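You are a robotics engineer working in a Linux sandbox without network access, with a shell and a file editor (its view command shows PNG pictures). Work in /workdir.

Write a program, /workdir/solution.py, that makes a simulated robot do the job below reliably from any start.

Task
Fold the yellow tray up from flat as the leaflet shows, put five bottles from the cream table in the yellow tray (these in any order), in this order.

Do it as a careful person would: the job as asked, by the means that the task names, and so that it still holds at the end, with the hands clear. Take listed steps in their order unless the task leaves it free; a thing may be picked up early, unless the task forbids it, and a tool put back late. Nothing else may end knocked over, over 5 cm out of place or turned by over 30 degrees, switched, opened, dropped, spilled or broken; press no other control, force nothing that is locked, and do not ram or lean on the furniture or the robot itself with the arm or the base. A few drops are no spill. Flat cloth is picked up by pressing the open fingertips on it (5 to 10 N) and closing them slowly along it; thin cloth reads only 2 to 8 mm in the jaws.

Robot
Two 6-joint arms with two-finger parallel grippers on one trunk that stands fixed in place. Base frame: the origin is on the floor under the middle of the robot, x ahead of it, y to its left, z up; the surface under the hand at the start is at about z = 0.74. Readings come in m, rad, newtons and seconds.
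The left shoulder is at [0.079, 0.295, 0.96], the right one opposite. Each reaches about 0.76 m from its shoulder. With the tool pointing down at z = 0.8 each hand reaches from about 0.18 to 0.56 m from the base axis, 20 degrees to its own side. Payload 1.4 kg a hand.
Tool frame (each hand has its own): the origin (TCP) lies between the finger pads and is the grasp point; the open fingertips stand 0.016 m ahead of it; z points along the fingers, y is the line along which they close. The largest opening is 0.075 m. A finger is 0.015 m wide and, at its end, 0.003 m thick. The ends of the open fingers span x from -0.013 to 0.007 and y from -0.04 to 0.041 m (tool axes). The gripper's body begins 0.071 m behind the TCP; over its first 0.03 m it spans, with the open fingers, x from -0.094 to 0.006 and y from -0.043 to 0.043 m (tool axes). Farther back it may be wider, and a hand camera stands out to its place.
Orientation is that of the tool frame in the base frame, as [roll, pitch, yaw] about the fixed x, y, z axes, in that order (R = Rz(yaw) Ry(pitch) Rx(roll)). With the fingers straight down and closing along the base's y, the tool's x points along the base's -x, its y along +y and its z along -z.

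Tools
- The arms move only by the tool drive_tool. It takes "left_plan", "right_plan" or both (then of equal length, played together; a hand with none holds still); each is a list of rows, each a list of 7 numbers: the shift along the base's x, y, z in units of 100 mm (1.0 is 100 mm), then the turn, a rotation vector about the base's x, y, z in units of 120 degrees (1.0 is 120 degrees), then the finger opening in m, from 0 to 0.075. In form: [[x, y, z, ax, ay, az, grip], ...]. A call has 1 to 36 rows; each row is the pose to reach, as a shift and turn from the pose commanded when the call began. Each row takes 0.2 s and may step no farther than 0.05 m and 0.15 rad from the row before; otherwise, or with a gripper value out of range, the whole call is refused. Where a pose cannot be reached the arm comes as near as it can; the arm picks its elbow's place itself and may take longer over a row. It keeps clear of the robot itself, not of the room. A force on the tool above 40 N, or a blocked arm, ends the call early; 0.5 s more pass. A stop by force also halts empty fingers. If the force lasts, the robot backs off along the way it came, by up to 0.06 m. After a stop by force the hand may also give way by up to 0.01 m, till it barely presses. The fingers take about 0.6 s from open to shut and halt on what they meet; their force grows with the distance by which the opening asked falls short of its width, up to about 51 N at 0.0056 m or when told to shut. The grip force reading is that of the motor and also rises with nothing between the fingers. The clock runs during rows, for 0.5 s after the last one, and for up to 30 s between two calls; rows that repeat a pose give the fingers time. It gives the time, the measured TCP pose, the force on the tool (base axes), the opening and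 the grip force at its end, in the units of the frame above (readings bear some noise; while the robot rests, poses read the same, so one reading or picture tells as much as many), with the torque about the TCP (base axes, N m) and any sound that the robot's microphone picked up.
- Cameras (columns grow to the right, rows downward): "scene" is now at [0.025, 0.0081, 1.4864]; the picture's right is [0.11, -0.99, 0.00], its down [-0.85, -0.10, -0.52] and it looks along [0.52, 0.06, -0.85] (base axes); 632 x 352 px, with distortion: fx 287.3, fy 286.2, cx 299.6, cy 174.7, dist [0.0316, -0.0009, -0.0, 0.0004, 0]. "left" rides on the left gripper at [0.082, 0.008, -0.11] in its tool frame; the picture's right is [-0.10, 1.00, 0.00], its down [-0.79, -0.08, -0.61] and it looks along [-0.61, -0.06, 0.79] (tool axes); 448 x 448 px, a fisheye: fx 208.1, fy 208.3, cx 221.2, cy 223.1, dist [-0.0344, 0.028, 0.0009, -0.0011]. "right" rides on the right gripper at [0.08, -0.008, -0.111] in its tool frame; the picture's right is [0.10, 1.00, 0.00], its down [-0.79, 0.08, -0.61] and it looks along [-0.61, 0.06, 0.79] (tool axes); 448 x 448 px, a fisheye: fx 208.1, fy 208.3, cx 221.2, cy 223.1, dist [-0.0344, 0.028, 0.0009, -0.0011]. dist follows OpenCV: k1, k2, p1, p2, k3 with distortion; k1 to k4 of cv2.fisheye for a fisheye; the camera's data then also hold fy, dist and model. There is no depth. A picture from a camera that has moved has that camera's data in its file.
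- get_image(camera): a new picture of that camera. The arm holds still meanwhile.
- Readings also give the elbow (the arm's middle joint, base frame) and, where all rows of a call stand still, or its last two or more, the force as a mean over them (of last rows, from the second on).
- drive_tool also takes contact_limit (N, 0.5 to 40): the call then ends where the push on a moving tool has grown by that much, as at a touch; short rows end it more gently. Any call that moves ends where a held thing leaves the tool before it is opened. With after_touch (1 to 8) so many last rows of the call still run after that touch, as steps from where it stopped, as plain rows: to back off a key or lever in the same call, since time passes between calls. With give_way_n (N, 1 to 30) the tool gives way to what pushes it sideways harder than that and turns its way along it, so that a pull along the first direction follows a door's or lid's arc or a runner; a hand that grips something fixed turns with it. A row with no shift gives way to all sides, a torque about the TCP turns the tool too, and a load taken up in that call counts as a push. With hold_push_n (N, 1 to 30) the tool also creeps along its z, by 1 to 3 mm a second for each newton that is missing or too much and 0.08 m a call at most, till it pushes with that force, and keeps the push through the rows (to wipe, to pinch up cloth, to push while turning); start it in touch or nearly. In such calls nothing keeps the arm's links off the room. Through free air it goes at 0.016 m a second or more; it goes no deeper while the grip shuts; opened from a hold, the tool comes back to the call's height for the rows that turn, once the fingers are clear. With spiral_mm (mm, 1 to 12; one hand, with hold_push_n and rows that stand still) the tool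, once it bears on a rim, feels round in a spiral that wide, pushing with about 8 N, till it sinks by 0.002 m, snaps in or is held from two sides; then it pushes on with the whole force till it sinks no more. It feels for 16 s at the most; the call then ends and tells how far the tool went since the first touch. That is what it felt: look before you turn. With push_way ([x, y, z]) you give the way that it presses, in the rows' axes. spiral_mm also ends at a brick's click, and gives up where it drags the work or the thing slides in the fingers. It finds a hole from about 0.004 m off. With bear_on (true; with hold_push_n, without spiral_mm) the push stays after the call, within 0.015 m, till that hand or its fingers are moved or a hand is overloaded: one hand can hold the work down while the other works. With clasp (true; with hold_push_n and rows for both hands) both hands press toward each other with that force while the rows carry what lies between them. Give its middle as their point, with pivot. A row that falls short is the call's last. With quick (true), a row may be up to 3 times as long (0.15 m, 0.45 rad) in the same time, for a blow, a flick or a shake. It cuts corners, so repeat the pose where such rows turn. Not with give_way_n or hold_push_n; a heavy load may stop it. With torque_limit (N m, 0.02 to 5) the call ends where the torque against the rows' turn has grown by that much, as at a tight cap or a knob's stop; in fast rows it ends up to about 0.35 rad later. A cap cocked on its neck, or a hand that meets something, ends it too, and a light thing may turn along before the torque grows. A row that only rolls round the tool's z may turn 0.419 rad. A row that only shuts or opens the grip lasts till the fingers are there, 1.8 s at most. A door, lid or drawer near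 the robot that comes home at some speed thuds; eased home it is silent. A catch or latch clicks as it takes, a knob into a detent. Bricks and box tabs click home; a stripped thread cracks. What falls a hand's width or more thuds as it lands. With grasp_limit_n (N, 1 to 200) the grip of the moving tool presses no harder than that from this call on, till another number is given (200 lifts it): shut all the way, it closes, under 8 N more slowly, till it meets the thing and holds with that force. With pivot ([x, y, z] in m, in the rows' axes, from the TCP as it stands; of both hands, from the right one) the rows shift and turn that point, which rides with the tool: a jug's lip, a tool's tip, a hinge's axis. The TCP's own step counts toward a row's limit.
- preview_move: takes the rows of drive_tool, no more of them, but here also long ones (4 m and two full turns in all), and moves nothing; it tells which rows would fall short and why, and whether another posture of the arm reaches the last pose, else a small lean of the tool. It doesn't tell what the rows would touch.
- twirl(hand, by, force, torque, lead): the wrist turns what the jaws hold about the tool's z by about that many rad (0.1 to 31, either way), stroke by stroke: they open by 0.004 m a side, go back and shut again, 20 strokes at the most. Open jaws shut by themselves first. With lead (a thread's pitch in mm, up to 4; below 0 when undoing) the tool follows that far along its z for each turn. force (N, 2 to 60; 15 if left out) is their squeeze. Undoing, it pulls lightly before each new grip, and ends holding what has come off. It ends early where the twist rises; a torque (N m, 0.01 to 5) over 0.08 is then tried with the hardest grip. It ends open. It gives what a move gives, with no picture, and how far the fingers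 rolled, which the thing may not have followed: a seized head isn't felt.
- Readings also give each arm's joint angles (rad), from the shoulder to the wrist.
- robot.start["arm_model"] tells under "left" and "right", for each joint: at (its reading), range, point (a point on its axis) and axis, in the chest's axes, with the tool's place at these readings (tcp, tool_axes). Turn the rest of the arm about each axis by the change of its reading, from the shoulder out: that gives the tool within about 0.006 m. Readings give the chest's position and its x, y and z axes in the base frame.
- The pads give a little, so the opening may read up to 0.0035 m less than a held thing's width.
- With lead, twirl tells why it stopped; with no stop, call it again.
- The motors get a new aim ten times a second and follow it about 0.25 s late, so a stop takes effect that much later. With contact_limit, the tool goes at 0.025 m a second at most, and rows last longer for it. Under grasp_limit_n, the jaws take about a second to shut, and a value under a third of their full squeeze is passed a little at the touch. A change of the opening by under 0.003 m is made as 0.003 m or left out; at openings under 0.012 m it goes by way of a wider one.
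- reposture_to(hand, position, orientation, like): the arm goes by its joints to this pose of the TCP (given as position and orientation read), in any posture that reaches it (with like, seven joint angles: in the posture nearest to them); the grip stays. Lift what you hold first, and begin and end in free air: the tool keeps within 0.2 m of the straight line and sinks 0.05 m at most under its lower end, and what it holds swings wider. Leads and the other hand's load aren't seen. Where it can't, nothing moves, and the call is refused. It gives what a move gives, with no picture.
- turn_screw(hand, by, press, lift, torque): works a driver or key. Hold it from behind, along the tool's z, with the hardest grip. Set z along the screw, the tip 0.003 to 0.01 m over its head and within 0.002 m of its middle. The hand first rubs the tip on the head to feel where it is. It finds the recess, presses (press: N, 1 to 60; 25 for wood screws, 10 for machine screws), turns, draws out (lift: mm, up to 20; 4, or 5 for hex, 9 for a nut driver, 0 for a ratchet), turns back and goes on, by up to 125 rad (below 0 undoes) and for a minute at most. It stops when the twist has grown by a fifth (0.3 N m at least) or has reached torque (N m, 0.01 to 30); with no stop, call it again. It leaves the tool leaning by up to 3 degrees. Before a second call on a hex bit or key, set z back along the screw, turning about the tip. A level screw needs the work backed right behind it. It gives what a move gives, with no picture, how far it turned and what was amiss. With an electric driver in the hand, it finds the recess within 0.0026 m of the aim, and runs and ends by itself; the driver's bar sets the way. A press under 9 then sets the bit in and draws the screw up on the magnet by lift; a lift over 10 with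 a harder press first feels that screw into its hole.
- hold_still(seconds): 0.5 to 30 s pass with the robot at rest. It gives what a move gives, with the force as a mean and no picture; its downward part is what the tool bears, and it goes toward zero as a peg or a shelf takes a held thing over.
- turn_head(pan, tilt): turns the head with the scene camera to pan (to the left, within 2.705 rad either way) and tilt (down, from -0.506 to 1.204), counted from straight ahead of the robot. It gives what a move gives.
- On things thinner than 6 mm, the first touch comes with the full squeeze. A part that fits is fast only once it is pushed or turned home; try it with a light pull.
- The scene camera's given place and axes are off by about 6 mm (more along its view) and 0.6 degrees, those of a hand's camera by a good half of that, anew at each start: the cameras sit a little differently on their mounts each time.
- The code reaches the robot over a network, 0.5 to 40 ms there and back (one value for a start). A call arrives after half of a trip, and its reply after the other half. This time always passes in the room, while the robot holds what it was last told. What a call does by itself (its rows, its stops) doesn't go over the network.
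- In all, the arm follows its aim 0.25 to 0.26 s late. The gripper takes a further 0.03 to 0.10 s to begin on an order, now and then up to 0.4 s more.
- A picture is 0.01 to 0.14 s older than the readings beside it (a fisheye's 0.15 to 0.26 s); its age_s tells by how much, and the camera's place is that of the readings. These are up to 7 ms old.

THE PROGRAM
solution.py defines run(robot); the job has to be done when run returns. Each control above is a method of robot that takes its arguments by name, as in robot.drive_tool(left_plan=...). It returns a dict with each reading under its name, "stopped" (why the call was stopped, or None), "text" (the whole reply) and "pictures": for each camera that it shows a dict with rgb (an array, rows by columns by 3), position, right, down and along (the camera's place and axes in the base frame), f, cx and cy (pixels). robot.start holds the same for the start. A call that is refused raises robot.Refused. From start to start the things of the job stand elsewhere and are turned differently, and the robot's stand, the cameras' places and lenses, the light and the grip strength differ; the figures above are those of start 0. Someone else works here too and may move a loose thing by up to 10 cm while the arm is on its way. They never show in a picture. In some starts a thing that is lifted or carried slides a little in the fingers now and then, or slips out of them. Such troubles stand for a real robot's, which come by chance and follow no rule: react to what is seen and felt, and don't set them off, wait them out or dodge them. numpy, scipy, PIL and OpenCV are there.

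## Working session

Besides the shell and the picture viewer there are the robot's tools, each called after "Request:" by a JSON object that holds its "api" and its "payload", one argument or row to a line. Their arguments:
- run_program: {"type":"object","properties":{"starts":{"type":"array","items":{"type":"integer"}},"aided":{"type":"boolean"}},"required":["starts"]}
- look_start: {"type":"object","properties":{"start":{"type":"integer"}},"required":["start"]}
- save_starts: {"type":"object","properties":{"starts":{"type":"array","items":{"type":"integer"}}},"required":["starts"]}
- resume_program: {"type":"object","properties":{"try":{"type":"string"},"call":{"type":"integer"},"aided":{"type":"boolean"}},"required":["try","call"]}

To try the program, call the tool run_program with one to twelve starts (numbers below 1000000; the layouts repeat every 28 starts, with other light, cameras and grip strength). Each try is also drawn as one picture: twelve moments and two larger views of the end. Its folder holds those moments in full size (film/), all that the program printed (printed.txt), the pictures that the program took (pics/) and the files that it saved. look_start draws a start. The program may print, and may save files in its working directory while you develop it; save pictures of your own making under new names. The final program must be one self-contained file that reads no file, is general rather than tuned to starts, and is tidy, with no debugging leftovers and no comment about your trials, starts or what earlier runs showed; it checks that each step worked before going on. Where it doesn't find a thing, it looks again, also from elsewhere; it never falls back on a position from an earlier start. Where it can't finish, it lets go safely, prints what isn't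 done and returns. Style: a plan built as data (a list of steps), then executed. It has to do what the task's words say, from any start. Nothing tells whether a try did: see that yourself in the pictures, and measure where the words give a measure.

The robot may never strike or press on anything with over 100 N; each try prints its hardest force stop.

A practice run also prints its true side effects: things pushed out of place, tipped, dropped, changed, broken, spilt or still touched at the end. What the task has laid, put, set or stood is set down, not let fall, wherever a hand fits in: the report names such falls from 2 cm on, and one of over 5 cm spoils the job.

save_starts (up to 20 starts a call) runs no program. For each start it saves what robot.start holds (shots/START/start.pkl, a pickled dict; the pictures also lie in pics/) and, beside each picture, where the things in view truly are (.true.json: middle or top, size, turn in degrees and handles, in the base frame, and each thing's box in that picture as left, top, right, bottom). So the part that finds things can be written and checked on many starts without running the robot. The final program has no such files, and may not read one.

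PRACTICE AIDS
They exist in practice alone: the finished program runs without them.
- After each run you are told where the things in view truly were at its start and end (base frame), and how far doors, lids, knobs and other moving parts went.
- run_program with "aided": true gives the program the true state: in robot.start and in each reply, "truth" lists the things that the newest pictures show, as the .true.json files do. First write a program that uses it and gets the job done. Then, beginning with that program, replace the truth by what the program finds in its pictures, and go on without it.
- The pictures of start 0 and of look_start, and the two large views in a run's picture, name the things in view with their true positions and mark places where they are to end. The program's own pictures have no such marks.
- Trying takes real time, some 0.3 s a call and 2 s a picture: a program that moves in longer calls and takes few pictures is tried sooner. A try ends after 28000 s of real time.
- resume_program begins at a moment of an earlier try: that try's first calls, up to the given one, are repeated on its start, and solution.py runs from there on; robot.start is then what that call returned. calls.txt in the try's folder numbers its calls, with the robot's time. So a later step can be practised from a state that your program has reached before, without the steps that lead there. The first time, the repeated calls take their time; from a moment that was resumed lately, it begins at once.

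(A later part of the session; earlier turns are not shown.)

```bash
cd /workdir && wc -l src/*.py && cat src/a_math.py src/b_kin.py src/d_rig.py
```

```text
    74 src/a_math.py
    93 src/b_kin.py
    98 src/c_cam.py
   175 src/d_rig.py
   141 src/e_tray.py
   188 src/f_sight.py
   165 src/g_room.py
   298 src/h_moves.py
   228 src/i_job.py
   463 src/j_steps.py
    36 src/k_plan.py
  1959 total
"""Fold a roll-end card tray up from flat and stand five bottles in it."""
import contextlib
import functools
import itertools
import math
import re

import cv2
import numpy as np
from scipy.ndimage import map_coordinates
from scipy.optimize import least_squares
from scipy.spatial.transform import Rotation

A = np.array
X, Y, UP = np.eye(3)
DOWN = np.diag([-1., 1., -1.])
SIDES = ('left', 'right')
OTHER = {'left': 'right', 'right': 'left'}


class Trouble(Exception):
    """A step did not go as planned."""


# ---------------------------------------------------------------- geometry

def unit(v):
    v = A(v, float)
    return v / length(v)[..., None]


def turn(vector):
    return cv2.Rodrigues(A(vector, float))[0]


def about(axis, degrees):
    return turn(A(axis) * math.radians(degrees))


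def rotvec(R):
    return Rotation.from_matrix(R).as_rotvec()


def square(M):
    """The rotation nearest to M."""
    u, _, vt = np.linalg.svd(M)
    return u @ vt


def swing(start, degrees, toward=UP):
    """The direction start, swung toward another that is square to it."""
    return start * math.cos(math.radians(degrees)) + toward * math.sin(math.radians(degrees))


def aimed(azimuth, lean, roll=0):
    """Fingers down, leaning toward the azimuth, the camera on the low side unless rolled."""
    return about(UP, azimuth) @ about(Y, -lean) @ about(UP, roll) @ DOWN


def wrap(angle):
    return (angle + np.pi) % (2 * np.pi) - np.pi


def dot(a, b):
    return np.einsum('...i,...i', a, b)


def length(v):
    return np.sqrt(dot(v, v))


def box_distance(points, low, high):
    return length(points - np.clip(points, low, high))


# ---------------------------------------------------------------- the arms' kinematics and bulk

JOINTS = [0, 1, 3, 4, 5, 6]
# Spheres (x, y, z, radius) that cover a finger, y counted outward from its pad, and the rest of a hand.
FINGER = A([(x, y, z, r) for z, y, r, xs in (
    (14.5, .7, 1.5, (6, 0, -5)), (8, 1.5, 2.5, (5, -3, -11)), (0, 2.5, 3.5, (4, -7, -17)),
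    (-14, 4.5, 6, (2, -13, -28)), (-32, 8, 9, (-1, -22, -42)), (-52, 14, 15, (-6, -30, -55, -80))) for x in xs]) / 1000
PALM = A([(x, y, -78, 20) for x in (-10, -45, -80) for y in (-28, 0, 28)]
         + [(-44, 0, z, 33) for z in (-110, -140, -170, -200)]
         + [(25, 0, -120, 14), (52, 0, -120, 14), (82, 0, -115, 26)]) / 1000
HAND = 2 * len(FINGER) + len(PALM)
RADII = np.r_[FINGER[:, 3], FINGER[:, 3], PALM[:, 3], .048, [.042] * 6]


def hand_spheres(p, R, grip):
    half = np.broadcast_to(A(grip, float) / 2, p.shape[:-1])[..., None, None]
    finger = FINGER[:, :3] + half * Y
    local = np.concatenate([finger, finger * [1, -1, 1], PALM[:, :3] + 0 * half], -2)
    return p[..., None, :] + local @ np.swapaxes(R, -1, -2)


class Chain:
    """Forward and inverse kinematics of one arm; all methods take stacks of poses too."""

    def __init__(self, model, origin, axes):
        self.at = A(model['at'])[JOINTS]
        self.range = A(model['range'])[JOINTS]
        self.points = origin + A(model['point'])[JOINTS] @ axes
        self.axes = unit(A(model['axis'])[JOINTS] @ axes)
        self.tcp = origin + A(model['tcp']) @ axes
        self.R = square((A(model['tool_axes']) @ axes).T)
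        self.skew = A([np.cross(np.eye(3), axis) for axis in self.axes])
        P = self.points
        wrist = P[5] + self.axes[5] * ((P[4] - P[5]) @ self.axes[5])
        self.wrist = self.R.T @ (wrist - self.tcp)
        self.links = [np.linalg.norm(a - b) for a, b in ((P[1], P[2]), (P[2], P[3]), (P[3], wrist))]
        self.shoulder = np.hypot(*(P[1] - P[0])[:2]), P[1][2]
        self.zero = self.angles(self.tcp, self.R)[0]
        slopes = wrap(self.angles(*self.fk(self.at + .01 * np.eye(6))[:2])[0] - self.zero) / .01
        self.to_joints = np.linalg.inv(np.round(slopes))

    def fk(self, q):
        """Tool place and axes, and each joint's point and axis."""
        q = A(q, float) - self.at
        R, t, points, axes = np.eye(3), np.zeros(3), [], []
        for i, K in enumerate(self.skew):
            points.append(R @ self.points[i] + t)
            axes.append(R @ self.axes[i])
            a = q[..., i, None, None]
            R = R @ (np.eye(3) + np.sin(a) * K + (1 - np.cos(a)) * (K @ K))
            t = points[-1] - R @ self.points[i]
        return (R @ self.tcp + t, R @ self.R,
                np.stack(np.broadcast_arrays(*points), -2), np.stack(np.broadcast_arrays(*axes), -2))

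    def angles(self, p, R):
        """The posture as plain geometric angles, and how much reach is left."""
        upper, fore, drop = self.links
        w = p + R @ self.wrist - self.points[0]
        heading = np.arctan2(w[..., 1], w[..., 0])
        out = np.stack([np.cos(heading), np.sin(heading), 0 * heading], -1)
        side, z = np.cross(UP, out), R[..., :, 2]
        pitch = np.arctan2(dot(z, out), -z[..., 2])
        r = dot(w, out) - drop * np.sin(pitch) - self.shoulder[0]
        h = w[..., 2] + self.points[0][2] + drop * np.cos(pitch) - self.shoulder[1]
        d = np.hypot(r, h)
        a = np.arccos(np.clip((upper ** 2 + d ** 2 - fore ** 2) / (2 * upper * d), -1, 1))
        b = np.arccos(np.clip((fore ** 2 + d ** 2 - upper ** 2) / (2 * fore * d), -1, 1))
        ahead = unit(np.cross(z, side))
        roll = np.arctan2(dot(R[..., :, 1], ahead), -dot(R[..., :, 0], ahead))
        rise = np.arctan2(h, r)
        return np.stack([heading, rise + a, rise - b, pitch, np.arcsin(np.clip(dot(z, side), -1, 1)), roll], -1), upper + fore - d

    def ik(self, p, R):
        """Joint angles, and the room left to the nearest limit (rad; below 0 is out of reach)."""
        angles, slack = self.angles(p, R)
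        q = self.at + wrap(angles - self.zero) @ self.to_joints
        q[..., 5] = wrap(q[..., 5])
        room = np.minimum(q - self.range[:, 0], self.range[:, 1] - q).min(-1)
        return q, np.minimum(room, 10 * slack)

    def spheres(self, q, grip):
        """Centres of the spheres (see RADII) that cover hand and forearm."""
        p, R, P, _ = self.fk(q)
        fore = P[..., 3:4, :] + (P[..., 2:3, :] - P[..., 3:4, :]) * np.linspace(0, 1, 6)[:, None]
        return np.concatenate([hand_spheres(p, R, grip), P[..., 4:5, :], fore], -2)


def apart(a, b):
    """Least gap between two arms' spheres."""
    squares = dot(a, a)[..., :, None] + dot(b, b)[..., None, :] - 2 * a @ np.swapaxes(b, -1, -2)
    return ((np.sqrt(abs(squares)) - RADII).min(-1) - RADII).min(-1)


# ---------------------------------------------------------------- moving the soft arms

OPEN = .075
TIP = A([0, 0, .016])
STIFFNESS = A([80., 80, 80, 10, 10, 10])                # N m / rad
FRICTION = A([.005, .015, .008, .012, .010, .007])      # rad by which a joint trails its command
STRAIN = .14                                            # rad; a joint that is held off by much more counts as blocked
NO_FORCE = np.zeros(3)


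class Way:
    """A waypoint: where a point of the tool is to be, the force that it exerts there, and the creases' angles by then."""

    def __init__(self, p, R, grip, force=NO_FORCE, tool=TIP, rows=1, shape=None):
        self.p, self.R, self.grip, self.force = A(p, float), R, grip, A(force, float)
        self.tool, self.rows, self.shape = tool, rows, shape or {}

    @property
    def tcp(self):
        return self.p - self.R @ self.tool

    def but(self, shift=0, **changes):
        return Way(**{**vars(self), 'p': self.p + shift, **changes})


def trace(start, ways, step=.03, turn_step=.1):
    """TCP places, axes, openings, forces and tool points along straight lines through the waypoints."""
    rows = []
    tcp, R, grip, force = start.tcp, start.R, start.grip, start.force
    for way in ways:
        first, spin = tcp + R @ way.tool, rotvec(way.R @ R.T)
        count = max(way.rows, math.ceil(max(np.linalg.norm(way.p - first) / step, np.linalg.norm(spin) / turn_step) - .05))
        for f in np.arange(1, count + 1) / count:
            axes = turn(spin * f) @ R
            rows.append((first + (way.p - first) * f - axes @ way.tool, axes, grip + (way.grip - grip) * f,
                         force + (way.force - force) * f, way.tool))
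        tcp, R, grip, force, _ = rows[-1]
    return [A(column) for column in zip(*rows)]


class Arm:
    """One arm: its readings, its goal, and what the hand camera has taught about its errors."""

    def __init__(self, side, start):
        self.side, self.sign = side, 1 if side == 'left' else -1
        self.chain = Chain(start['arm_model'][side], A(start['chest position']), A(start['chest axes']))
        self.read = self.goal = self.order = self.chain.at
        self.grip = self.width = start[side + '_grip_width']
        self.force, self.heading = NO_FORCE, np.zeros(6)
        self.offset, self.play, self.friction = np.zeros(6), np.full(6, .005), FRICTION
        self.mount, self.mount_shift, self.mount_turn = None, np.zeros(3), np.zeros(3)
        self.error, self.doubt = np.zeros(3), A([.02] * 3 + [.07] * 3)
        self.in_step = True

    def joints(self):
        return self.read + self.offset - self.play * self.heading

    def pose(self):
        return self.chain.fk(self.joints())[:2]

    def mounted(self, shift=None, twist=None):
        """The hand camera's true place and axes in the tool frame."""
        shift, twist = (self.mount_shift, self.mount_turn) if shift is None else (shift, twist)
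        return TIP + turn(twist) @ (self.mount[0] + shift - TIP), turn(twist) @ self.mount[1]

    def point(self, tool=TIP):
        p, R = self.pose()
        return p + R @ tool

    def aim(self, tool=TIP):
        """The waypoint last driven to."""
        p, R = self.chain.fk(self.goal)[:2]
        return Way(p + R @ tool, R, self.grip, self.force, tool)

    def levers(self, q, tool):
        p, R, points, axes = self.chain.fk(q)
        return np.cross(axes, (p + (R @ tool[..., None])[..., 0])[..., None, :] - points)

    def felt(self, tool=TIP):
        """The force that the tool exerts, from how far the joints stand off their commands."""
        weight = 1 / (STIFFNESS * FRICTION)
        torque = STIFFNESS * (self.order - self.read - self.friction * self.heading)
        return np.linalg.lstsq(self.levers(self.joints(), tool) * weight[:, None], torque * weight, rcond=None)[0]

    def spheres(self):
        return self.chain.spheres(self.joints(), self.grip)


class Rig:
    """The robot's controls, with the joints' give, friction and offsets made up for."""

    def __init__(self, robot):
        self.robot = robot
        self.arms = {side: Arm(side, robot.start) for side in SIDES}
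        self.reply, self.clicks, self.scene = robot.start, 0, None

    def note(self, reply):
        if 'left_position' in reply:
            self.reply = reply
            for side, arm in self.arms.items():
                arm.read, arm.width = A(reply[side + '_joint angles'])[JOINTS], reply[side + '_grip_width']
        self.clicks += 'click' in reply['text']
        return reply

    def move(self, side, ways, step=.03, turn_step=.1, **options):
        arm = self.arms[side]
        p, R, grips, forces, tools = trace(arm.aim(), ways, step, turn_step)
        q, room = arm.chain.ik(p, R)
        if room.min() < -.05:
            raise Trouble(f'the {side} hand cannot reach that far')
        self.drive(side, q, grips, (arm.levers(q, tools) @ forces[..., None])[..., 0], forces, **options)

    def drive(self, side, path, grips, torques, forces, carrying=False, **options):
        """Follow a path of joint angles."""
        arm = self.arms[side]
        steps, lapses = list(zip(path, grips, torques, forces)), 0
        while steps:
            rows, goal, heading, order = [], arm.goal, arm.heading, arm.order
            for index, (q, grip, torque, force) in enumerate(steps):
                heading = np.clip(heading + (q - goal) / .003, -1, 1)
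                give = torque / STIFFNESS
                target = q - arm.offset + heading * (arm.friction + arm.play) + give / max(abs(give).max() / STRAIN, 1)
                target = np.clip(target, arm.chain.range[:, 0] + .005, arm.chain.range[:, 1] - .005)
                (p0, p1), (R0, R1) = arm.chain.fk([order, target])[:2]
                count = math.ceil(max(np.linalg.norm(p1 - p0) / .045, np.linalg.norm(rotvec(R1 @ R0.T)) / .14, .1))
                if len(rows) + count > 36:
                    break
                rows += [(order + (target - order) * k / count, q, heading, grip, force, index) for k in range(1, count + 1)]
                goal, order = q, target
            p, R = arm.chain.fk([arm.order] + [row[0] for row in rows])[:2]
            plan = np.c_[(p[1:] - p[0]) * 10, rotvec(R[1:] @ R[0].T) / math.radians(120),
                         np.clip([row[3] for row in rows], 0, OPEN)]
            reply = self.note(self.robot.drive_tool(**{side + '_plan': plan.tolist()}, **options))
            stop = reply['stopped'] or ('out of reach' if 'out of reach' in reply['text'] else None)
            where = re.search(r'row (\d+)', stop or '')
            arm.order, arm.goal, arm.heading, arm.grip, arm.force, index = rows[min(int(where[1]), len(rows)) - 1 if where else -1]
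            steps = steps[index + (not stop):]
            if stop:
                arm.order, arm.goal, arm.force, arm.in_step = arm.read, arm.joints(), NO_FORCE, False
                lapses += 1
                if 'left the tool' not in stop or carrying or lapses > 3:
                    raise Trouble(f'the {side} arm was stopped: {stop}')
                self.get_in_step(side)

    def get_in_step(self, side):
        """After a stop the commanded pose is unknown; command it anew."""
        arm = self.arms[side]
        p, R = arm.chain.fk(arm.order)[:2]
        try:
            self.note(self.robot.reposture_to(hand=side, position=p.tolist(), like=np.insert(arm.order, 2, 0).tolist(),
                                              orientation=Rotation.from_matrix(R).as_euler('xyz').tolist()))
            arm.in_step = True
        except self.robot.Refused:
            pass

    def wait(self, seconds):
        self.note(self.robot.hold_still(seconds=seconds))

    def picture(self, name):
        camera = Camera(self.note(self.robot.get_image(camera=name))['pictures'][name])
        if name in SIDES:
            arm = self.arms[name]
            R = Rotation.from_euler('xyz', self.reply[name + '_orientation']).as_matrix()
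            arm.mount = R.T @ (camera.p - self.reply[name + '_position']), R.T @ camera.R
            camera.read, camera.heading, camera.doubt = arm.read, arm.heading, arm.doubt
            (p, R), (place, axes) = arm.pose(), arm.mounted()
            camera.p, camera.R = p + R @ place, R @ axes
        elif self.scene:
            camera.p, camera.R, camera.doubt = *self.scene, A([.002] * 3 + [.003] * 3)
        for side, arm in self.arms.items():
            if side != name:
                camera.hide(arm.spheres(), RADII * 1.2)
        return camera
```

```bash
cd /workdir && cat src/e_tray.py src/h_moves.py
```

```text
# ---------------------------------------------------------------- the tray's pattern
# Tray frame: origin under the floor's middle, x across (away from the robot), y along (to the left).
# s = -1 or 1 names the near or far long wall, e = -1 or 1 the right or left end.

CARD = .003
HALF_WIDTH, HALF_LENGTH = .069, .113        # the floor, to its creases
WALL, EAR_ROOT, EAR, OUTER, TOP, INNER = .0483, .110, .066, .0485, .0065, .047
FLAP = OUTER + TOP + INNER


def pattern():
    """Each panel's parent, hinge point, hinge axis and outline in the flat blank."""
    w, n, z = HALF_WIDTH, HALF_LENGTH, CARD / 2
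    ridge, lip = n + OUTER, n + OUTER + TOP
    panels = {'floor': (None, None, None, A([(w, -n), (w, n), (-w, n), (-w, -n)]))}
    for s in (1, -1):
        outline = A([(w, -.1115), (w + WALL, -.1115), (w + WALL, .1115), (w, .1115)])
        panels['wall', s] = 'floor', A([s * w, 0, z]), -s * Y, outline * [s, 1]
        for e in (1, -1):
            outline = A([(.1155, .110), (.113, .150), (.0997, .176), (.0765, .176), (.0727, .172), (.0727, .110)])
            panels['ear', s, e] = ('wall', s), A([0, e * EAR_ROOT, z]), e * X, outline * [s, e]
    for e in (1, -1):
        for name, parent, y0, y1, x0, x1 in (('outer', 'floor', n, ridge, .0705, .0705),
                                             ('top', ('outer', e), ridge, lip, .067, .067),
                                             ('inner', ('top', e), lip, lip + INNER, .0667, .0638)):
            panels[name, e] = parent, A([0, e * y0, z]), e * X, A([(x0, y0), (x1, y1), (-x1, y1), (-x0, y0)]) * [1, e]
    return panels


def hangs_on(name, hinge):
    return name == hinge or (name != 'floor' and hangs_on(PANELS[name][0], hinge))


PANELS = pattern()
NAMES = list(PANELS)
HINGES = NAMES[1:]
MOVES = {hinge: A([hangs_on(name, hinge) for name in NAMES]) for hinge in HINGES}
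BOUNDS = np.hstack([[[*outline.min(0), 0], [*outline.max(0), CARD]] for *_, outline in PANELS.values()]).astype(np.float32)


def rim():
    """Points along the cut edges, creases and slots: place, outward direction, panel, whether cut."""
    cut = {'wall': (1,), 'ear': (0, 1, 2, 4), 'outer': (0, 2), 'top': (), 'inner': (0, 1, 2)}
    bent = {'wall': (3,), 'ear': (5,), 'outer': (1, 3), 'top': (1, 3), 'inner': (3,)}
    rows = []
    for index, name in enumerate(HINGES, 1):
        outline = PANELS[name][3]
        for edge in cut[name[0]] + bent[name[0]]:
            a, b = outline[edge], outline[(edge + 1) % len(outline)]
            out = unit([b[1] - a[1], a[0] - b[0]])
            out *= np.sign(out @ (a - outline.mean(0)))
            count = max(2, round(np.linalg.norm(b - a) / .007))
            for f in (np.arange(count) + .7) / (count + .4):
                p = a + (b - a) * f
                on_tab = name[0] == 'inner' and edge == 1 and .021 < abs(p[0]) < .052
                if not on_tab:
                    rows.append(([*p, 0], [*out, 0], index, edge in cut[name[0]]))
    for s, e, x in itertools.product((1, -1), (1, -1), (.027, .036, .046)):
        rows.append(([s * x, e * .1045, 0], e * Y, 0, True))
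    return [A(column) for column in zip(*rows)]


RIM = rim()


def end_shape(e, outer, top, inner):
    return {('outer', e): outer, ('top', e): top, ('inner', e): inner}


@functools.lru_cache(256)
def fold(angles):
    """Axes and origins of all panels in the tray frame."""
    out = {'floor': (np.eye(3), np.zeros(3))}
    for name, angle in zip(HINGES, angles):
        parent, point, axis, _ = PANELS[name]
        (R, t), bend = out[parent], about(axis, angle)
        out[name] = R @ bend, t + R @ (point - bend @ point)
    return [A(column) for column in zip(*out.values())]


class Tray:
    """Where the tray is and how far each crease is folded (degrees)."""

    def __init__(self, centre, yaw, angles=None):
        self.centre, self.yaw = A(centre, float), yaw
        self.angles = {**dict.fromkeys(HINGES, 0.), **(angles or {})}

    @property
    def T(self):
        return about(UP, self.yaw)

    def folded(self, angles):
        return Tray(self.centre, self.yaw, {**self.angles, **angles})

    def at(self, p):
        return self.centre + A(p, float) @ self.T.T

    def local(self, p):
        return (p - self.centre) @ self.T

    def place(self, ways):
        """Waypoints given in the tray frame, in the base frame."""
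        T = self.T
        return [way.but(p=self.centre + T @ way.p, R=T @ way.R, force=T @ way.force) for way in ways]

    def frames(self):
        """Axes and origins of all panels in the base frame."""
        R, t = fold(tuple(self.angles[name] for name in HINGES))
        return self.T @ R, self.at(t)

    def outlines(self):
        """Each panel's corners in the base frame."""
        return [np.c_[outline, np.full(len(outline), CARD / 2)] @ R.T + t
                for (*_, outline), R, t in zip(PANELS.values(), *self.frames())]

    def rim(self):
        R, t = (part[RIM[2][::2]] for part in self.frames())
        return (R @ RIM[0][::2, :, None])[..., 0] + t

    def distances(self, points):
        """From each point to each panel."""
        R, t = self.frames()
        local = (points.reshape(-1, 3) @ np.hstack(R) - (t[:, None] @ R).ravel()).astype(np.float32)
        local -= np.clip(local, *BOUNDS)
        return np.sqrt(local ** 2 @ np.eye(len(R), dtype=np.float32).repeat(3, 0)).reshape(*points.shape[:-1], -1)


def cast(frames, eye, rays):
    """Distance along each ray to the first panel that it meets."""
    nearest = np.full(len(rays), np.inf)
    for (*_, outline), R, t in zip(PANELS.values(), *frames):
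        o, d = (eye - t) @ R, rays @ R
        reach = (CARD * (o[2] > CARD / 2) - o[2]) / np.where(abs(d[:, 2]) < 1e-9, 1e-9, d[:, 2])
        rel = (o[:2] + d[:, :2] * reach[:, None])[:, None] - outline
        edge = np.roll(outline, -1, 0) - outline
        turns = edge[:, 0] * rel[..., 1] - edge[:, 1] * rel[..., 0]
        hit = (reach > 0) & ((turns >= 0).all(1) | (turns <= 0).all(1))
        nearest[hit] = np.minimum(nearest, reach)[hit]
    return nearest



# ---------------------------------------------------------------- the hands' moves, in the tray frame
# Each script takes the creases' present angles and some settings, and gives its waypoints by phase.

def posed(tilt, lean, roll=0):
    """Tool axes: fingers down, tilted away from the robot, then leaning to the left."""
    return about(X, lean) @ aimed(0, tilt, roll)


def fingertip(R, toward, grip, corner=False):
    """The end of the pad of the finger that lies toward a direction, or that end's lower corner."""
    x = (.0073 if R[2, 0] < 0 else -.006) if corner else 0
    return A([x, math.copysign(grip / 2, R[:, 1] @ toward), TIP[2]])


def hinged(way, s, angle, **changes):
    """A waypoint given on a flat long wall, carried along as that wall is folded."""
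    Q, hinge = about(-s * Y, angle), A([s * HALF_WIDTH, 0, CARD / 2])
    return way.but(p=hinge + Q @ (way.p - hinge), R=Q @ way.R, shape={**way.shape, ('wall', s): angle}, **changes)


def let_off(way, grip, back=.06, **changes):
    """Stop pressing, open, and draw back along the fingers."""
    way = way.but(force=NO_FORCE, rows=2)
    return [way, way.but(grip=grip, rows=3), way.but(-way.R[:, 2] * back, grip=grip, **changes)]


def springback(angle):
    """Where a crease comes to rest after it was bent to an angle."""
    return .59 * (angle - 10)


def pin(shape, v, u, tilt, lean):
    """Hold the blank down with the closed fingertips."""
    R = posed(tilt, lean)
    spot = Way([v, u, CARD], R, 0, tool=fingertip(R, -UP, .0028, corner=True))
    return dict(near=[spot.but(UP * .05)], press=[spot.but(UP * .012), spot.but(rows=3), spot.but(force=-15 * UP, rows=3)])


def flick(shape, s, e, tilt, push=3):
    """Press a fingertip against the end of a flat ear and take it up by friction, so that it stays off the table."""
    out, R, ear = e * Y, posed(tilt, -8 * e), ('ear', s, e)
    root = A([s * .087, e * EAR_ROOT, 0])
    edge = Way(root + out * EAR, R, OPEN, -out * push, fingertip(R, out, OPEN, corner=True))
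    arc = [edge.but(p=root + swing(out, angle) * EAR, force=-swing(out, angle) * push, shape={ear: angle})
           for angle in (.4, .8, 1.2, 1.6, 2.2, 3, 5, 9, 15, 22, 30, 38, 46)]
    beside, top = edge.but(out * .006, force=NO_FORCE), arc[-1].but(force=NO_FORCE, shape={ear: 20})
    return dict(near=[beside.but(UP * .05)], land=[beside],
                lift=[edge.but(force=edge.force - UP, rows=4), edge.but(rows=3), *arc,
                      top.but((UP + out) * .005, rows=2), top.but(UP * .01 + out * .035)])


def stroke(shape, s, e, tilt, top):
    """Scoop up a raised ear, pinch it, and swing its wall up by it."""
    ear, out, steep, grip = ('ear', s, e), e * Y, 68, .05
    wall, first, root = shape['wall', s], min(shape[ear], steep), A([s * .092, e * EAR_ROOT, CARD / 2])
    height = hinged(Way(root + swing(out, first) * EAR, DOWN, 0), s, wall).p[2]
    begin = A([first, np.clip(height - .01, .004, .012), min(tilt, 10 + .33 * tilt)])

    def scoop(f):
        angle, depth, tilted = begin * (1 - f) + A([steep, .03, tilt]) * f
        R = posed(tilted - s * wall, e * (steep - 90))
        return Way(root + swing(out, angle) * EAR - swing(out, steep) * depth + swing(out, steep - 90) * CARD / 2,
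                   R, grip, tool=fingertip(R, out, grip), shape={ear: angle})

    under, held = scoop(0), Way(root + swing(out, steep) * (EAR - .03), scoop(1).R, 0, shape={ear: steep})
    rest = hinged(held, s, max(springback(top), wall))
    return dict(near=[hinged(under.but(out * .014 + UP * .02), s, wall)],
                scoop=[hinged(way, s, wall) for way in [under.but(out * .008), *map(scoop, np.linspace(0, 1, 5))]],
                pinch=[hinged(held, s, wall, rows=5), hinged(held, s, wall, rows=3)],
                swing=[hinged(held, s, angle, force=-3 * UP) for angle in np.linspace(wall, top, 6)[1:]],
                leave=[hinged(held, s, (top + springback(top)) / 2), rest,
                       *let_off(rest, .04, shape={**rest.shape, ear: springback(steep)})])


def clamp(shape, s, u, lean, roll, height=0., down=12):
    """Set one fingertip at the foot of a creased wall and close the other on it, which stands it upright."""
    R = posed(0, lean, roll)

    def inner(v, z, grip, force=0, **changes):
        return Way([s * v, u, CARD + z], R, grip, -UP * force, fingertip(R, -s * X, grip, corner=True), **changes)

    upright = {('wall', s): 90}
    return dict(near=[inner(.048, .075, OPEN)],
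                straddle=[inner(.048, height + .008, OPEN), inner(.064, height + .003, .068, rows=2), inner(.064, height, .068, down, rows=3)],
                pinch=[inner(.066, height, 0, down, rows=14, shape=upright), inner(.066, height, 0, down, rows=3, shape=upright)])


def overfold(shape, s, e, lean, top, depth=.014):
    """Clamp a wall and its raised ear together and bend them far inward, so that the wall then stands by itself."""
    phases = clamp(shape, s, e * .112, lean, 90 * e, .01, 3)
    flat = {('ear', s, e): 0}
    held = Way([s * (HALF_WIDTH + depth), e * .112, CARD / 2], about(s * Y, 90) @ posed(0, lean, 90 * e), 0, -4 * UP, shape=flat)
    return dict(phases, swing=[hinged(held, s, angle) for angle in np.linspace(90, top, 6)],
                leave=[*(hinged(held, s, angle) for angle in np.linspace(top, 86, 4)[1:]), *let_off(hinged(held, s, 86), .03)])


def fold_ear(shape, s, e, lean, roll):
    """Sweep an ear round with the back of one finger, then pinch it against its wall."""
    R, inward, ear, z, radius = posed(0, -e * lean, roll), -s * X, ('ear', s, e), .03, .044
    root = A([s * (HALF_WIDTH + .035 / math.tan(math.radians(shape['wall', s]))), e * EAR_ROOT, z])
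    outline = A([(x, np.sign(R[:, 1] @ inward) * y, -back) for back in (0, .017)
                 for x in (.0073, -.006 - .93 * back) for y in (0, .0014 + .25 * back)]) @ R.T

    def behind(angle, gap=0, after=None):
        grip, ahead = np.interp(angle, [0, 60], [.03, OPEN]), swing(e * Y, angle + 90, inward)
        return Way(root + swing(e * Y, angle, inward) * radius - ahead * ((outline @ ahead).max() + CARD / 2 + gap),
                   R, grip, tool=fingertip(R, inward, grip), shape={ear: angle if after is None else after})

    first = min(shape[ear], 100)
    start = behind(first, .012)
    pinch = Way([s * (HALF_WIDTH - .0025), e * (EAR_ROOT - radius + .004), z], R, .012, rows=5, shape={ear: 170})
    return dict(near=[start.but(UP * .055)],
                sweep=[start, *map(behind, np.linspace(first, 140, 12))], pinch=[pinch, pinch.but(rows=3)],
                leave=[behind(120).but(rows=4), behind(98).but(UP * .01), behind(98, after=91).but(UP * .06)])


def raise_flap(shape, e, tilt):
    """Slip a finger under an end flap while the other hand lifts the tray, and bend the flap up."""
    out, R, steep, outer = e * Y, posed(tilt, -30 * e), 60, ('outer', e)
    root = A([-.03, e * HALF_LENGTH, CARD / 2])

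    def under(angle, depth, inward=0., lift=0.):
        return Way(root + swing(out, angle) * FLAP + swing(out, angle - 90) * CARD / 2 - swing(out, max(steep, angle)) * depth,
                   R, OPEN, swing(out, angle + 90) * lift - out * inward, fingertip(R, out, OPEN, corner=True), 2, {outer: angle})

    low = under(11.5, .014)
    return dict(near=[low.but(out * .025 + UP * .05, shape={})], wait=[low.but(out * .025, shape={})],
                slip=[low.but(rows=3), under(11.5, .014, 2.5).but(rows=4), under(15, .014, 2.5, 1), under(22, .014, 2.5, 1)],
                bend=[under(25, .015, 2, 2), under(35, .018, 1, 2), under(45, .02, .5, 2),
                      *(under(angle, .022, 0, 2) for angle in (55, 65, 75, 85, 90))],
                leave=[under(75, .022, 0, 1.3), under(60, .022, 0, .6), under(45, .022),
                       under(42, .01).but(out * .015), under(50, -.02).but(out * .02, shape={outer: 42})])


def roll_end(shape, e, tilt):
    """Push a raised flap upright with the back of one finger and wrap it over the ears, the other finger outside."""
    out, ridge = e * Y, A([0, e * EAR_ROOT, .051])
    first, top, inner = (shape[name, e] for name in ('outer', 'top', 'inner'))

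    def finger(p, lean, grip, bends):
        R = posed(tilt, -e * lean)
        return Way(p, R, grip, tool=fingertip(R, -out, grip), rows=2, shape=end_shape(e, *bends))

    def upright(angle):
        lean, heading = np.interp(angle, [45, 90], [30, 15]), angle + top + inner
        edge = A([0, e * HALF_LENGTH, CARD / 2]) + swing(out, angle) * OUTER + swing(out, angle + top) * TOP + swing(out, heading) * INNER
        return finger(edge + swing(out, heading - 90) * CARD - swing(out, max(104 - lean, heading)) * .016,
                      lean, np.interp(angle, [45, 90], [.01, .055]), (angle, top, inner))

    def over(angle):
        p = ridge + swing(UP, angle, -out) * .035 + swing(out, angle) * .0052
        return finger(p, np.interp(angle, [0, 90], [15, 0]), min(.06, .1145 + np.interp(angle, [120, 135, 152], [.018, .012, 0]) - p @ out),
                      (90, min(.8 * angle, 98), angle - min(.8 * angle, 98)))

    start = upright(first)
    return dict(near=[start.but(out * .02 + UP * .03)], behind=[start.but(out * .012)],
                push=[*map(upright, np.linspace(first, 90, 5)), *map(over, np.linspace(min(top + inner, 100) + 10, 152, 14))])


def latch(shape, e, tilt):
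    """Squeeze a rolled end together low down, ease the grip so that its tabs sink into their slots, and press its ridge."""
    low = Way([0, e * .1095, .015], posed(tilt, 0), 0, rows=3, shape=end_shape(e, 90, 78, 101))
    wide, ridge = low.but(-e * Y * .011, grip=.034), low.but(p=[0, e * .1075, .052], rows=2)
    return dict(near=[wide.but(UP * .062, grip=.06)], straddle=[wide, wide.but(rows=1)], squeeze=[low.but(rows=5), low],
                ease=[low.but(grip=.0088, rows=1), low.but(grip=.0088)],
                above=[*let_off(low.but(grip=.012), .03, .055), ridge.but(UP * .015, rows=4), ridge.but(UP * .004, rows=3)],
                press=[ridge, ridge.but(force=-20 * UP, rows=5), ridge.but(force=-20 * UP)],
                leave=[ridge.but(rows=3), ridge.but(UP * .05, grip=.03)])


def carry(shape, bottle, goal, azimuth, tilt, heading):
    """Take a bottle between the jaws, lift it, and stand it at the goal (its foot's place, and the lift needed to get there)."""
    tool, height, foot, rise, shut = A([-.004, 0, 0]), .046 if bottle.standing else .04, A(goal[:3]), goal[3], .03
    grasp = Way(bottle.foot + bottle.axis * height + UP * (0 if bottle.standing else .003), aimed(azimuth, tilt), .068, tool=tool)
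    righted = np.eye(3) if bottle.standing else about(np.cross(bottle.axis, UP), 90)
    down = Way(foot + UP * height, about(UP, heading - azimuth) @ righted @ grasp.R, shut, tool=tool)
    up, over = grasp.but(p=[*grasp.p[:2], height + rise], grip=shut), down.but(UP * rise)
    between = [up.but(p=up.p + (over.p - up.p) * f, R=turn(rotvec(over.R @ up.R.T) * f) @ up.R) for f in (.25, .5, .75)]

    def release(way):
        return [way.but(rows=2), way.but(grip=.052, rows=3), way.but(UP * .035, grip=.052), way.but(UP * .08, grip=.052)]

    return dict(near=[grasp.but(p=[*grasp.p[:2], .115])], down=[grasp.but(UP * .03), grasp],
                shut=[grasp.but(grip=shut, rows=7)], carry=[up, *between, over],
                lower=[down.but(UP * .012), down.but(rows=3), down.but(force=-2 * UP, rows=2)],
                leave=release(down), back=[up, grasp.but(UP * .012, grip=shut), *release(grasp.but(grip=shut))])


# ---------------------------------------------------------------- choosing among ways to do a move

ENOUGH = .008           # more room than this is no gain


def about_at(ideal, values, price):
    """Values for a setting, each with a cost in metres of room that it would be worth giving up to avoid it."""
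    return {value: abs(value - ideal) * price for value in values}


class Choice:
    """A script for one hand with all combinations of its settings; those given as dicts list values and their costs."""

    def __init__(self, side, script, shape, avoid=(), **settings):
        self.side, self.script = side, script
        tables = [values.items() if isinstance(values, dict) else [(values, 0)] for values in settings.values()]
        combinations = list(itertools.product(*tables))
        self.settings = [dict(zip(settings, (value for value, _ in row))) for row in combinations]
        self.costs = A([sum(cost for _, cost in row) for row in combinations])
        ways = [sum(script(shape, **setting).values(), []) for setting in self.settings]
        self.p, self.R, self.grip = (A([[getattr(way, name) for way in row] for row in ways]) for name in ('tcp', 'R', 'grip'))
        hand, groups = hand_spheres(self.p, self.R, self.grip), {}
        gaps = (hand[..., 2] - BULK[:HAND])[..., BACK[:HAND] > .02].min(-1)
        for i, k in np.ndindex(gaps.shape):
            groups.setdefault(tuple(ways[i][k].shape.items()), []).append((i, k))
        first = 0 if avoid else FINGERS
        counted = (np.arange(first, HAND) >= FINGERS)[:, None] | A([name in avoid for name in NAMES])
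        for bends, members in groups.items():
            members = tuple(zip(*members))
            distances = Tray(np.zeros(3), 0, {**shape, **dict(bends)}).distances(hand[members][:, first:])
            gaps[members] = np.minimum(gaps[members], (distances - BULK[first:HAND, None])[:, counted].min(-1))
        self.own = gaps.min(1)


class Work:
    """A chosen way to do a move: its margin to everything fixed, its merit, and the spheres that the arm sweeps."""

    def __init__(self, choice, index, margin, merit, spheres):
        self.side, self.script, self.setting = choice.side, choice.script, choice.settings[index]
        self.margin, self.merit, self.spheres = margin, merit, spheres

    def phases(self, tray, **changes):
        return self.script(tray.angles, **{**self.setting, **changes})


HAND_AT = {1: 'left', -1: 'right'}
CREASED, STANDING = 37, 70          # a wall's angle from which it can be clamped, and can take its ears
TURNED_IN, LIFTED = 78, 25          # the angles from which an ear and an end flap are ready for rolling
UPRIGHT = {('wall', -1): 89, ('wall', 1): 82}


def ways_to_pin(shape, s, e):
    return Choice(HAND_AT[-e], pin, shape, [name for name in HINGES if name[0] in ('wall', 'ear')],
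                  v=about_at(s * .04, s * A([0, .02, .04]), .02), u=about_at(-e * .05, -e * A([0, .05, .095, .14]), .005),
                  tilt=about_at(10, (0, 10, 25, 40), 4e-5), lean=about_at(e * 10, e * A([0, 10, 25]), 2e-5))


def ways_to_flick(shape, s, e):
    return Choice(HAND_AT[e], flick, shape, s=s, e=e, tilt=about_at(8, (-12, -5, 0, 8, 15, 22, 30), 1e-4))


def ways_to_stroke(shape, s, e):
    tops = [top for top in range(30, 91, 5) if top > shape['wall', s] + 25]
    return Choice(HAND_AT[e], stroke, shape, s=s, e=e, top=about_at(90, tops, 1e-4),
                  tilt=about_at(10, range(-30, 16, 5) if s > 0 else range(-15, 56, 5), 1e-5))


def ways_to_clamp(shape, e):
    """The hand at end e holds the near wall."""
    return Choice(HAND_AT[e], clamp, shape, [('ear', -1, e)], s=-1, u=about_at(e * .068, e * A([.068, .052]), .05),
                  lean={-e * 10: .004, -e * 20: 0, -e * 30: .001, -e * 40: .002}, roll={-90 * e: 0, 90 * e: .002})


def ways_to_overfold(shape, e):
    """The near ear gives way if the hand brushes it."""
    return Choice(HAND_AT[e], overfold, {**shape, ('ear', -1, e): 0}, s=1, e=e,
                  lean=about_at(0, range(-30, 21, 10), 1e-4), top=about_at(146, (140, 143, 146), 7e-4))


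def ways_to_fold_ear(shape, s, e):
    return Choice(HAND_AT[e], fold_ear, shape, s=s, e=e, lean=about_at(15, (5, 15, 25), 1e-4), roll={90 * s * e: 0, -90 * s * e: .001})


def ways_at_flap(script, shape, e):
    return Choice(HAND_AT[e], script, shape, e=e, tilt=about_at(10, (0, 10, 20, 30), 1e-4))


def ways_to_carry(side, tray, shoulder, bottle, goals, headings):
    """A lying bottle is taken aslant, so that the hand is aslant the other way when the bottle stands."""
    own = bottle.seen_from(tray)
    bearing, axis = (math.degrees(math.atan2(v[1], v[0])) for v in (own.foot - tray.local(shoulder), own.axis))
    azimuths = about_at(bearing, bearing + np.arange(-90, 91, 18), 1e-5) if own.standing else {axis: 0, axis - math.copysign(180, axis): 0}
    tilts = about_at(10, (0, 15, 30, 42), 4e-5) if own.standing else dict.fromkeys((-42, -35, 38, 46), 0)
    return Choice(side, carry, tray.angles, HINGES, bottle=own, goal=goals, azimuth=azimuths, tilt=tilts, heading=about_at(0, headings, 1e-5))


def work_ahead(shape, stage):
    """The moves of a stage ('wall', or an end), each with the shape that the tray will have by then."""
    if stage == 'wall':
        shape = {**shape, ('wall', -1): 89}
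        return [ways_to_overfold({**shape, ('wall', 1): 42}, 1), ways_to_flick(shape, 1, 1),
                *(ways_to_stroke({**shape, ('wall', 1): wall, ('ear', 1, 1): ear}, 1, 1) for wall, ear in ((0, 16), (24, 36)))]
    shape = {**shape, **UPRIGHT}
    eared = {**shape, ('ear', 1, stage): 90, ('ear', -1, stage): 90}
    choices = [ways_to_fold_ear(shape, s, stage) for s in (1, -1) if shape['ear', s, stage] <= TURNED_IN]
    if shape['outer', stage] + shape['top', stage] <= LIFTED:
        choices.append(ways_at_flap(raise_flap, eared, stage))
    return choices + [ways_at_flap(roll_end, {**eared, **end_shape(stage, 42, 0, 0)}, stage)]
```

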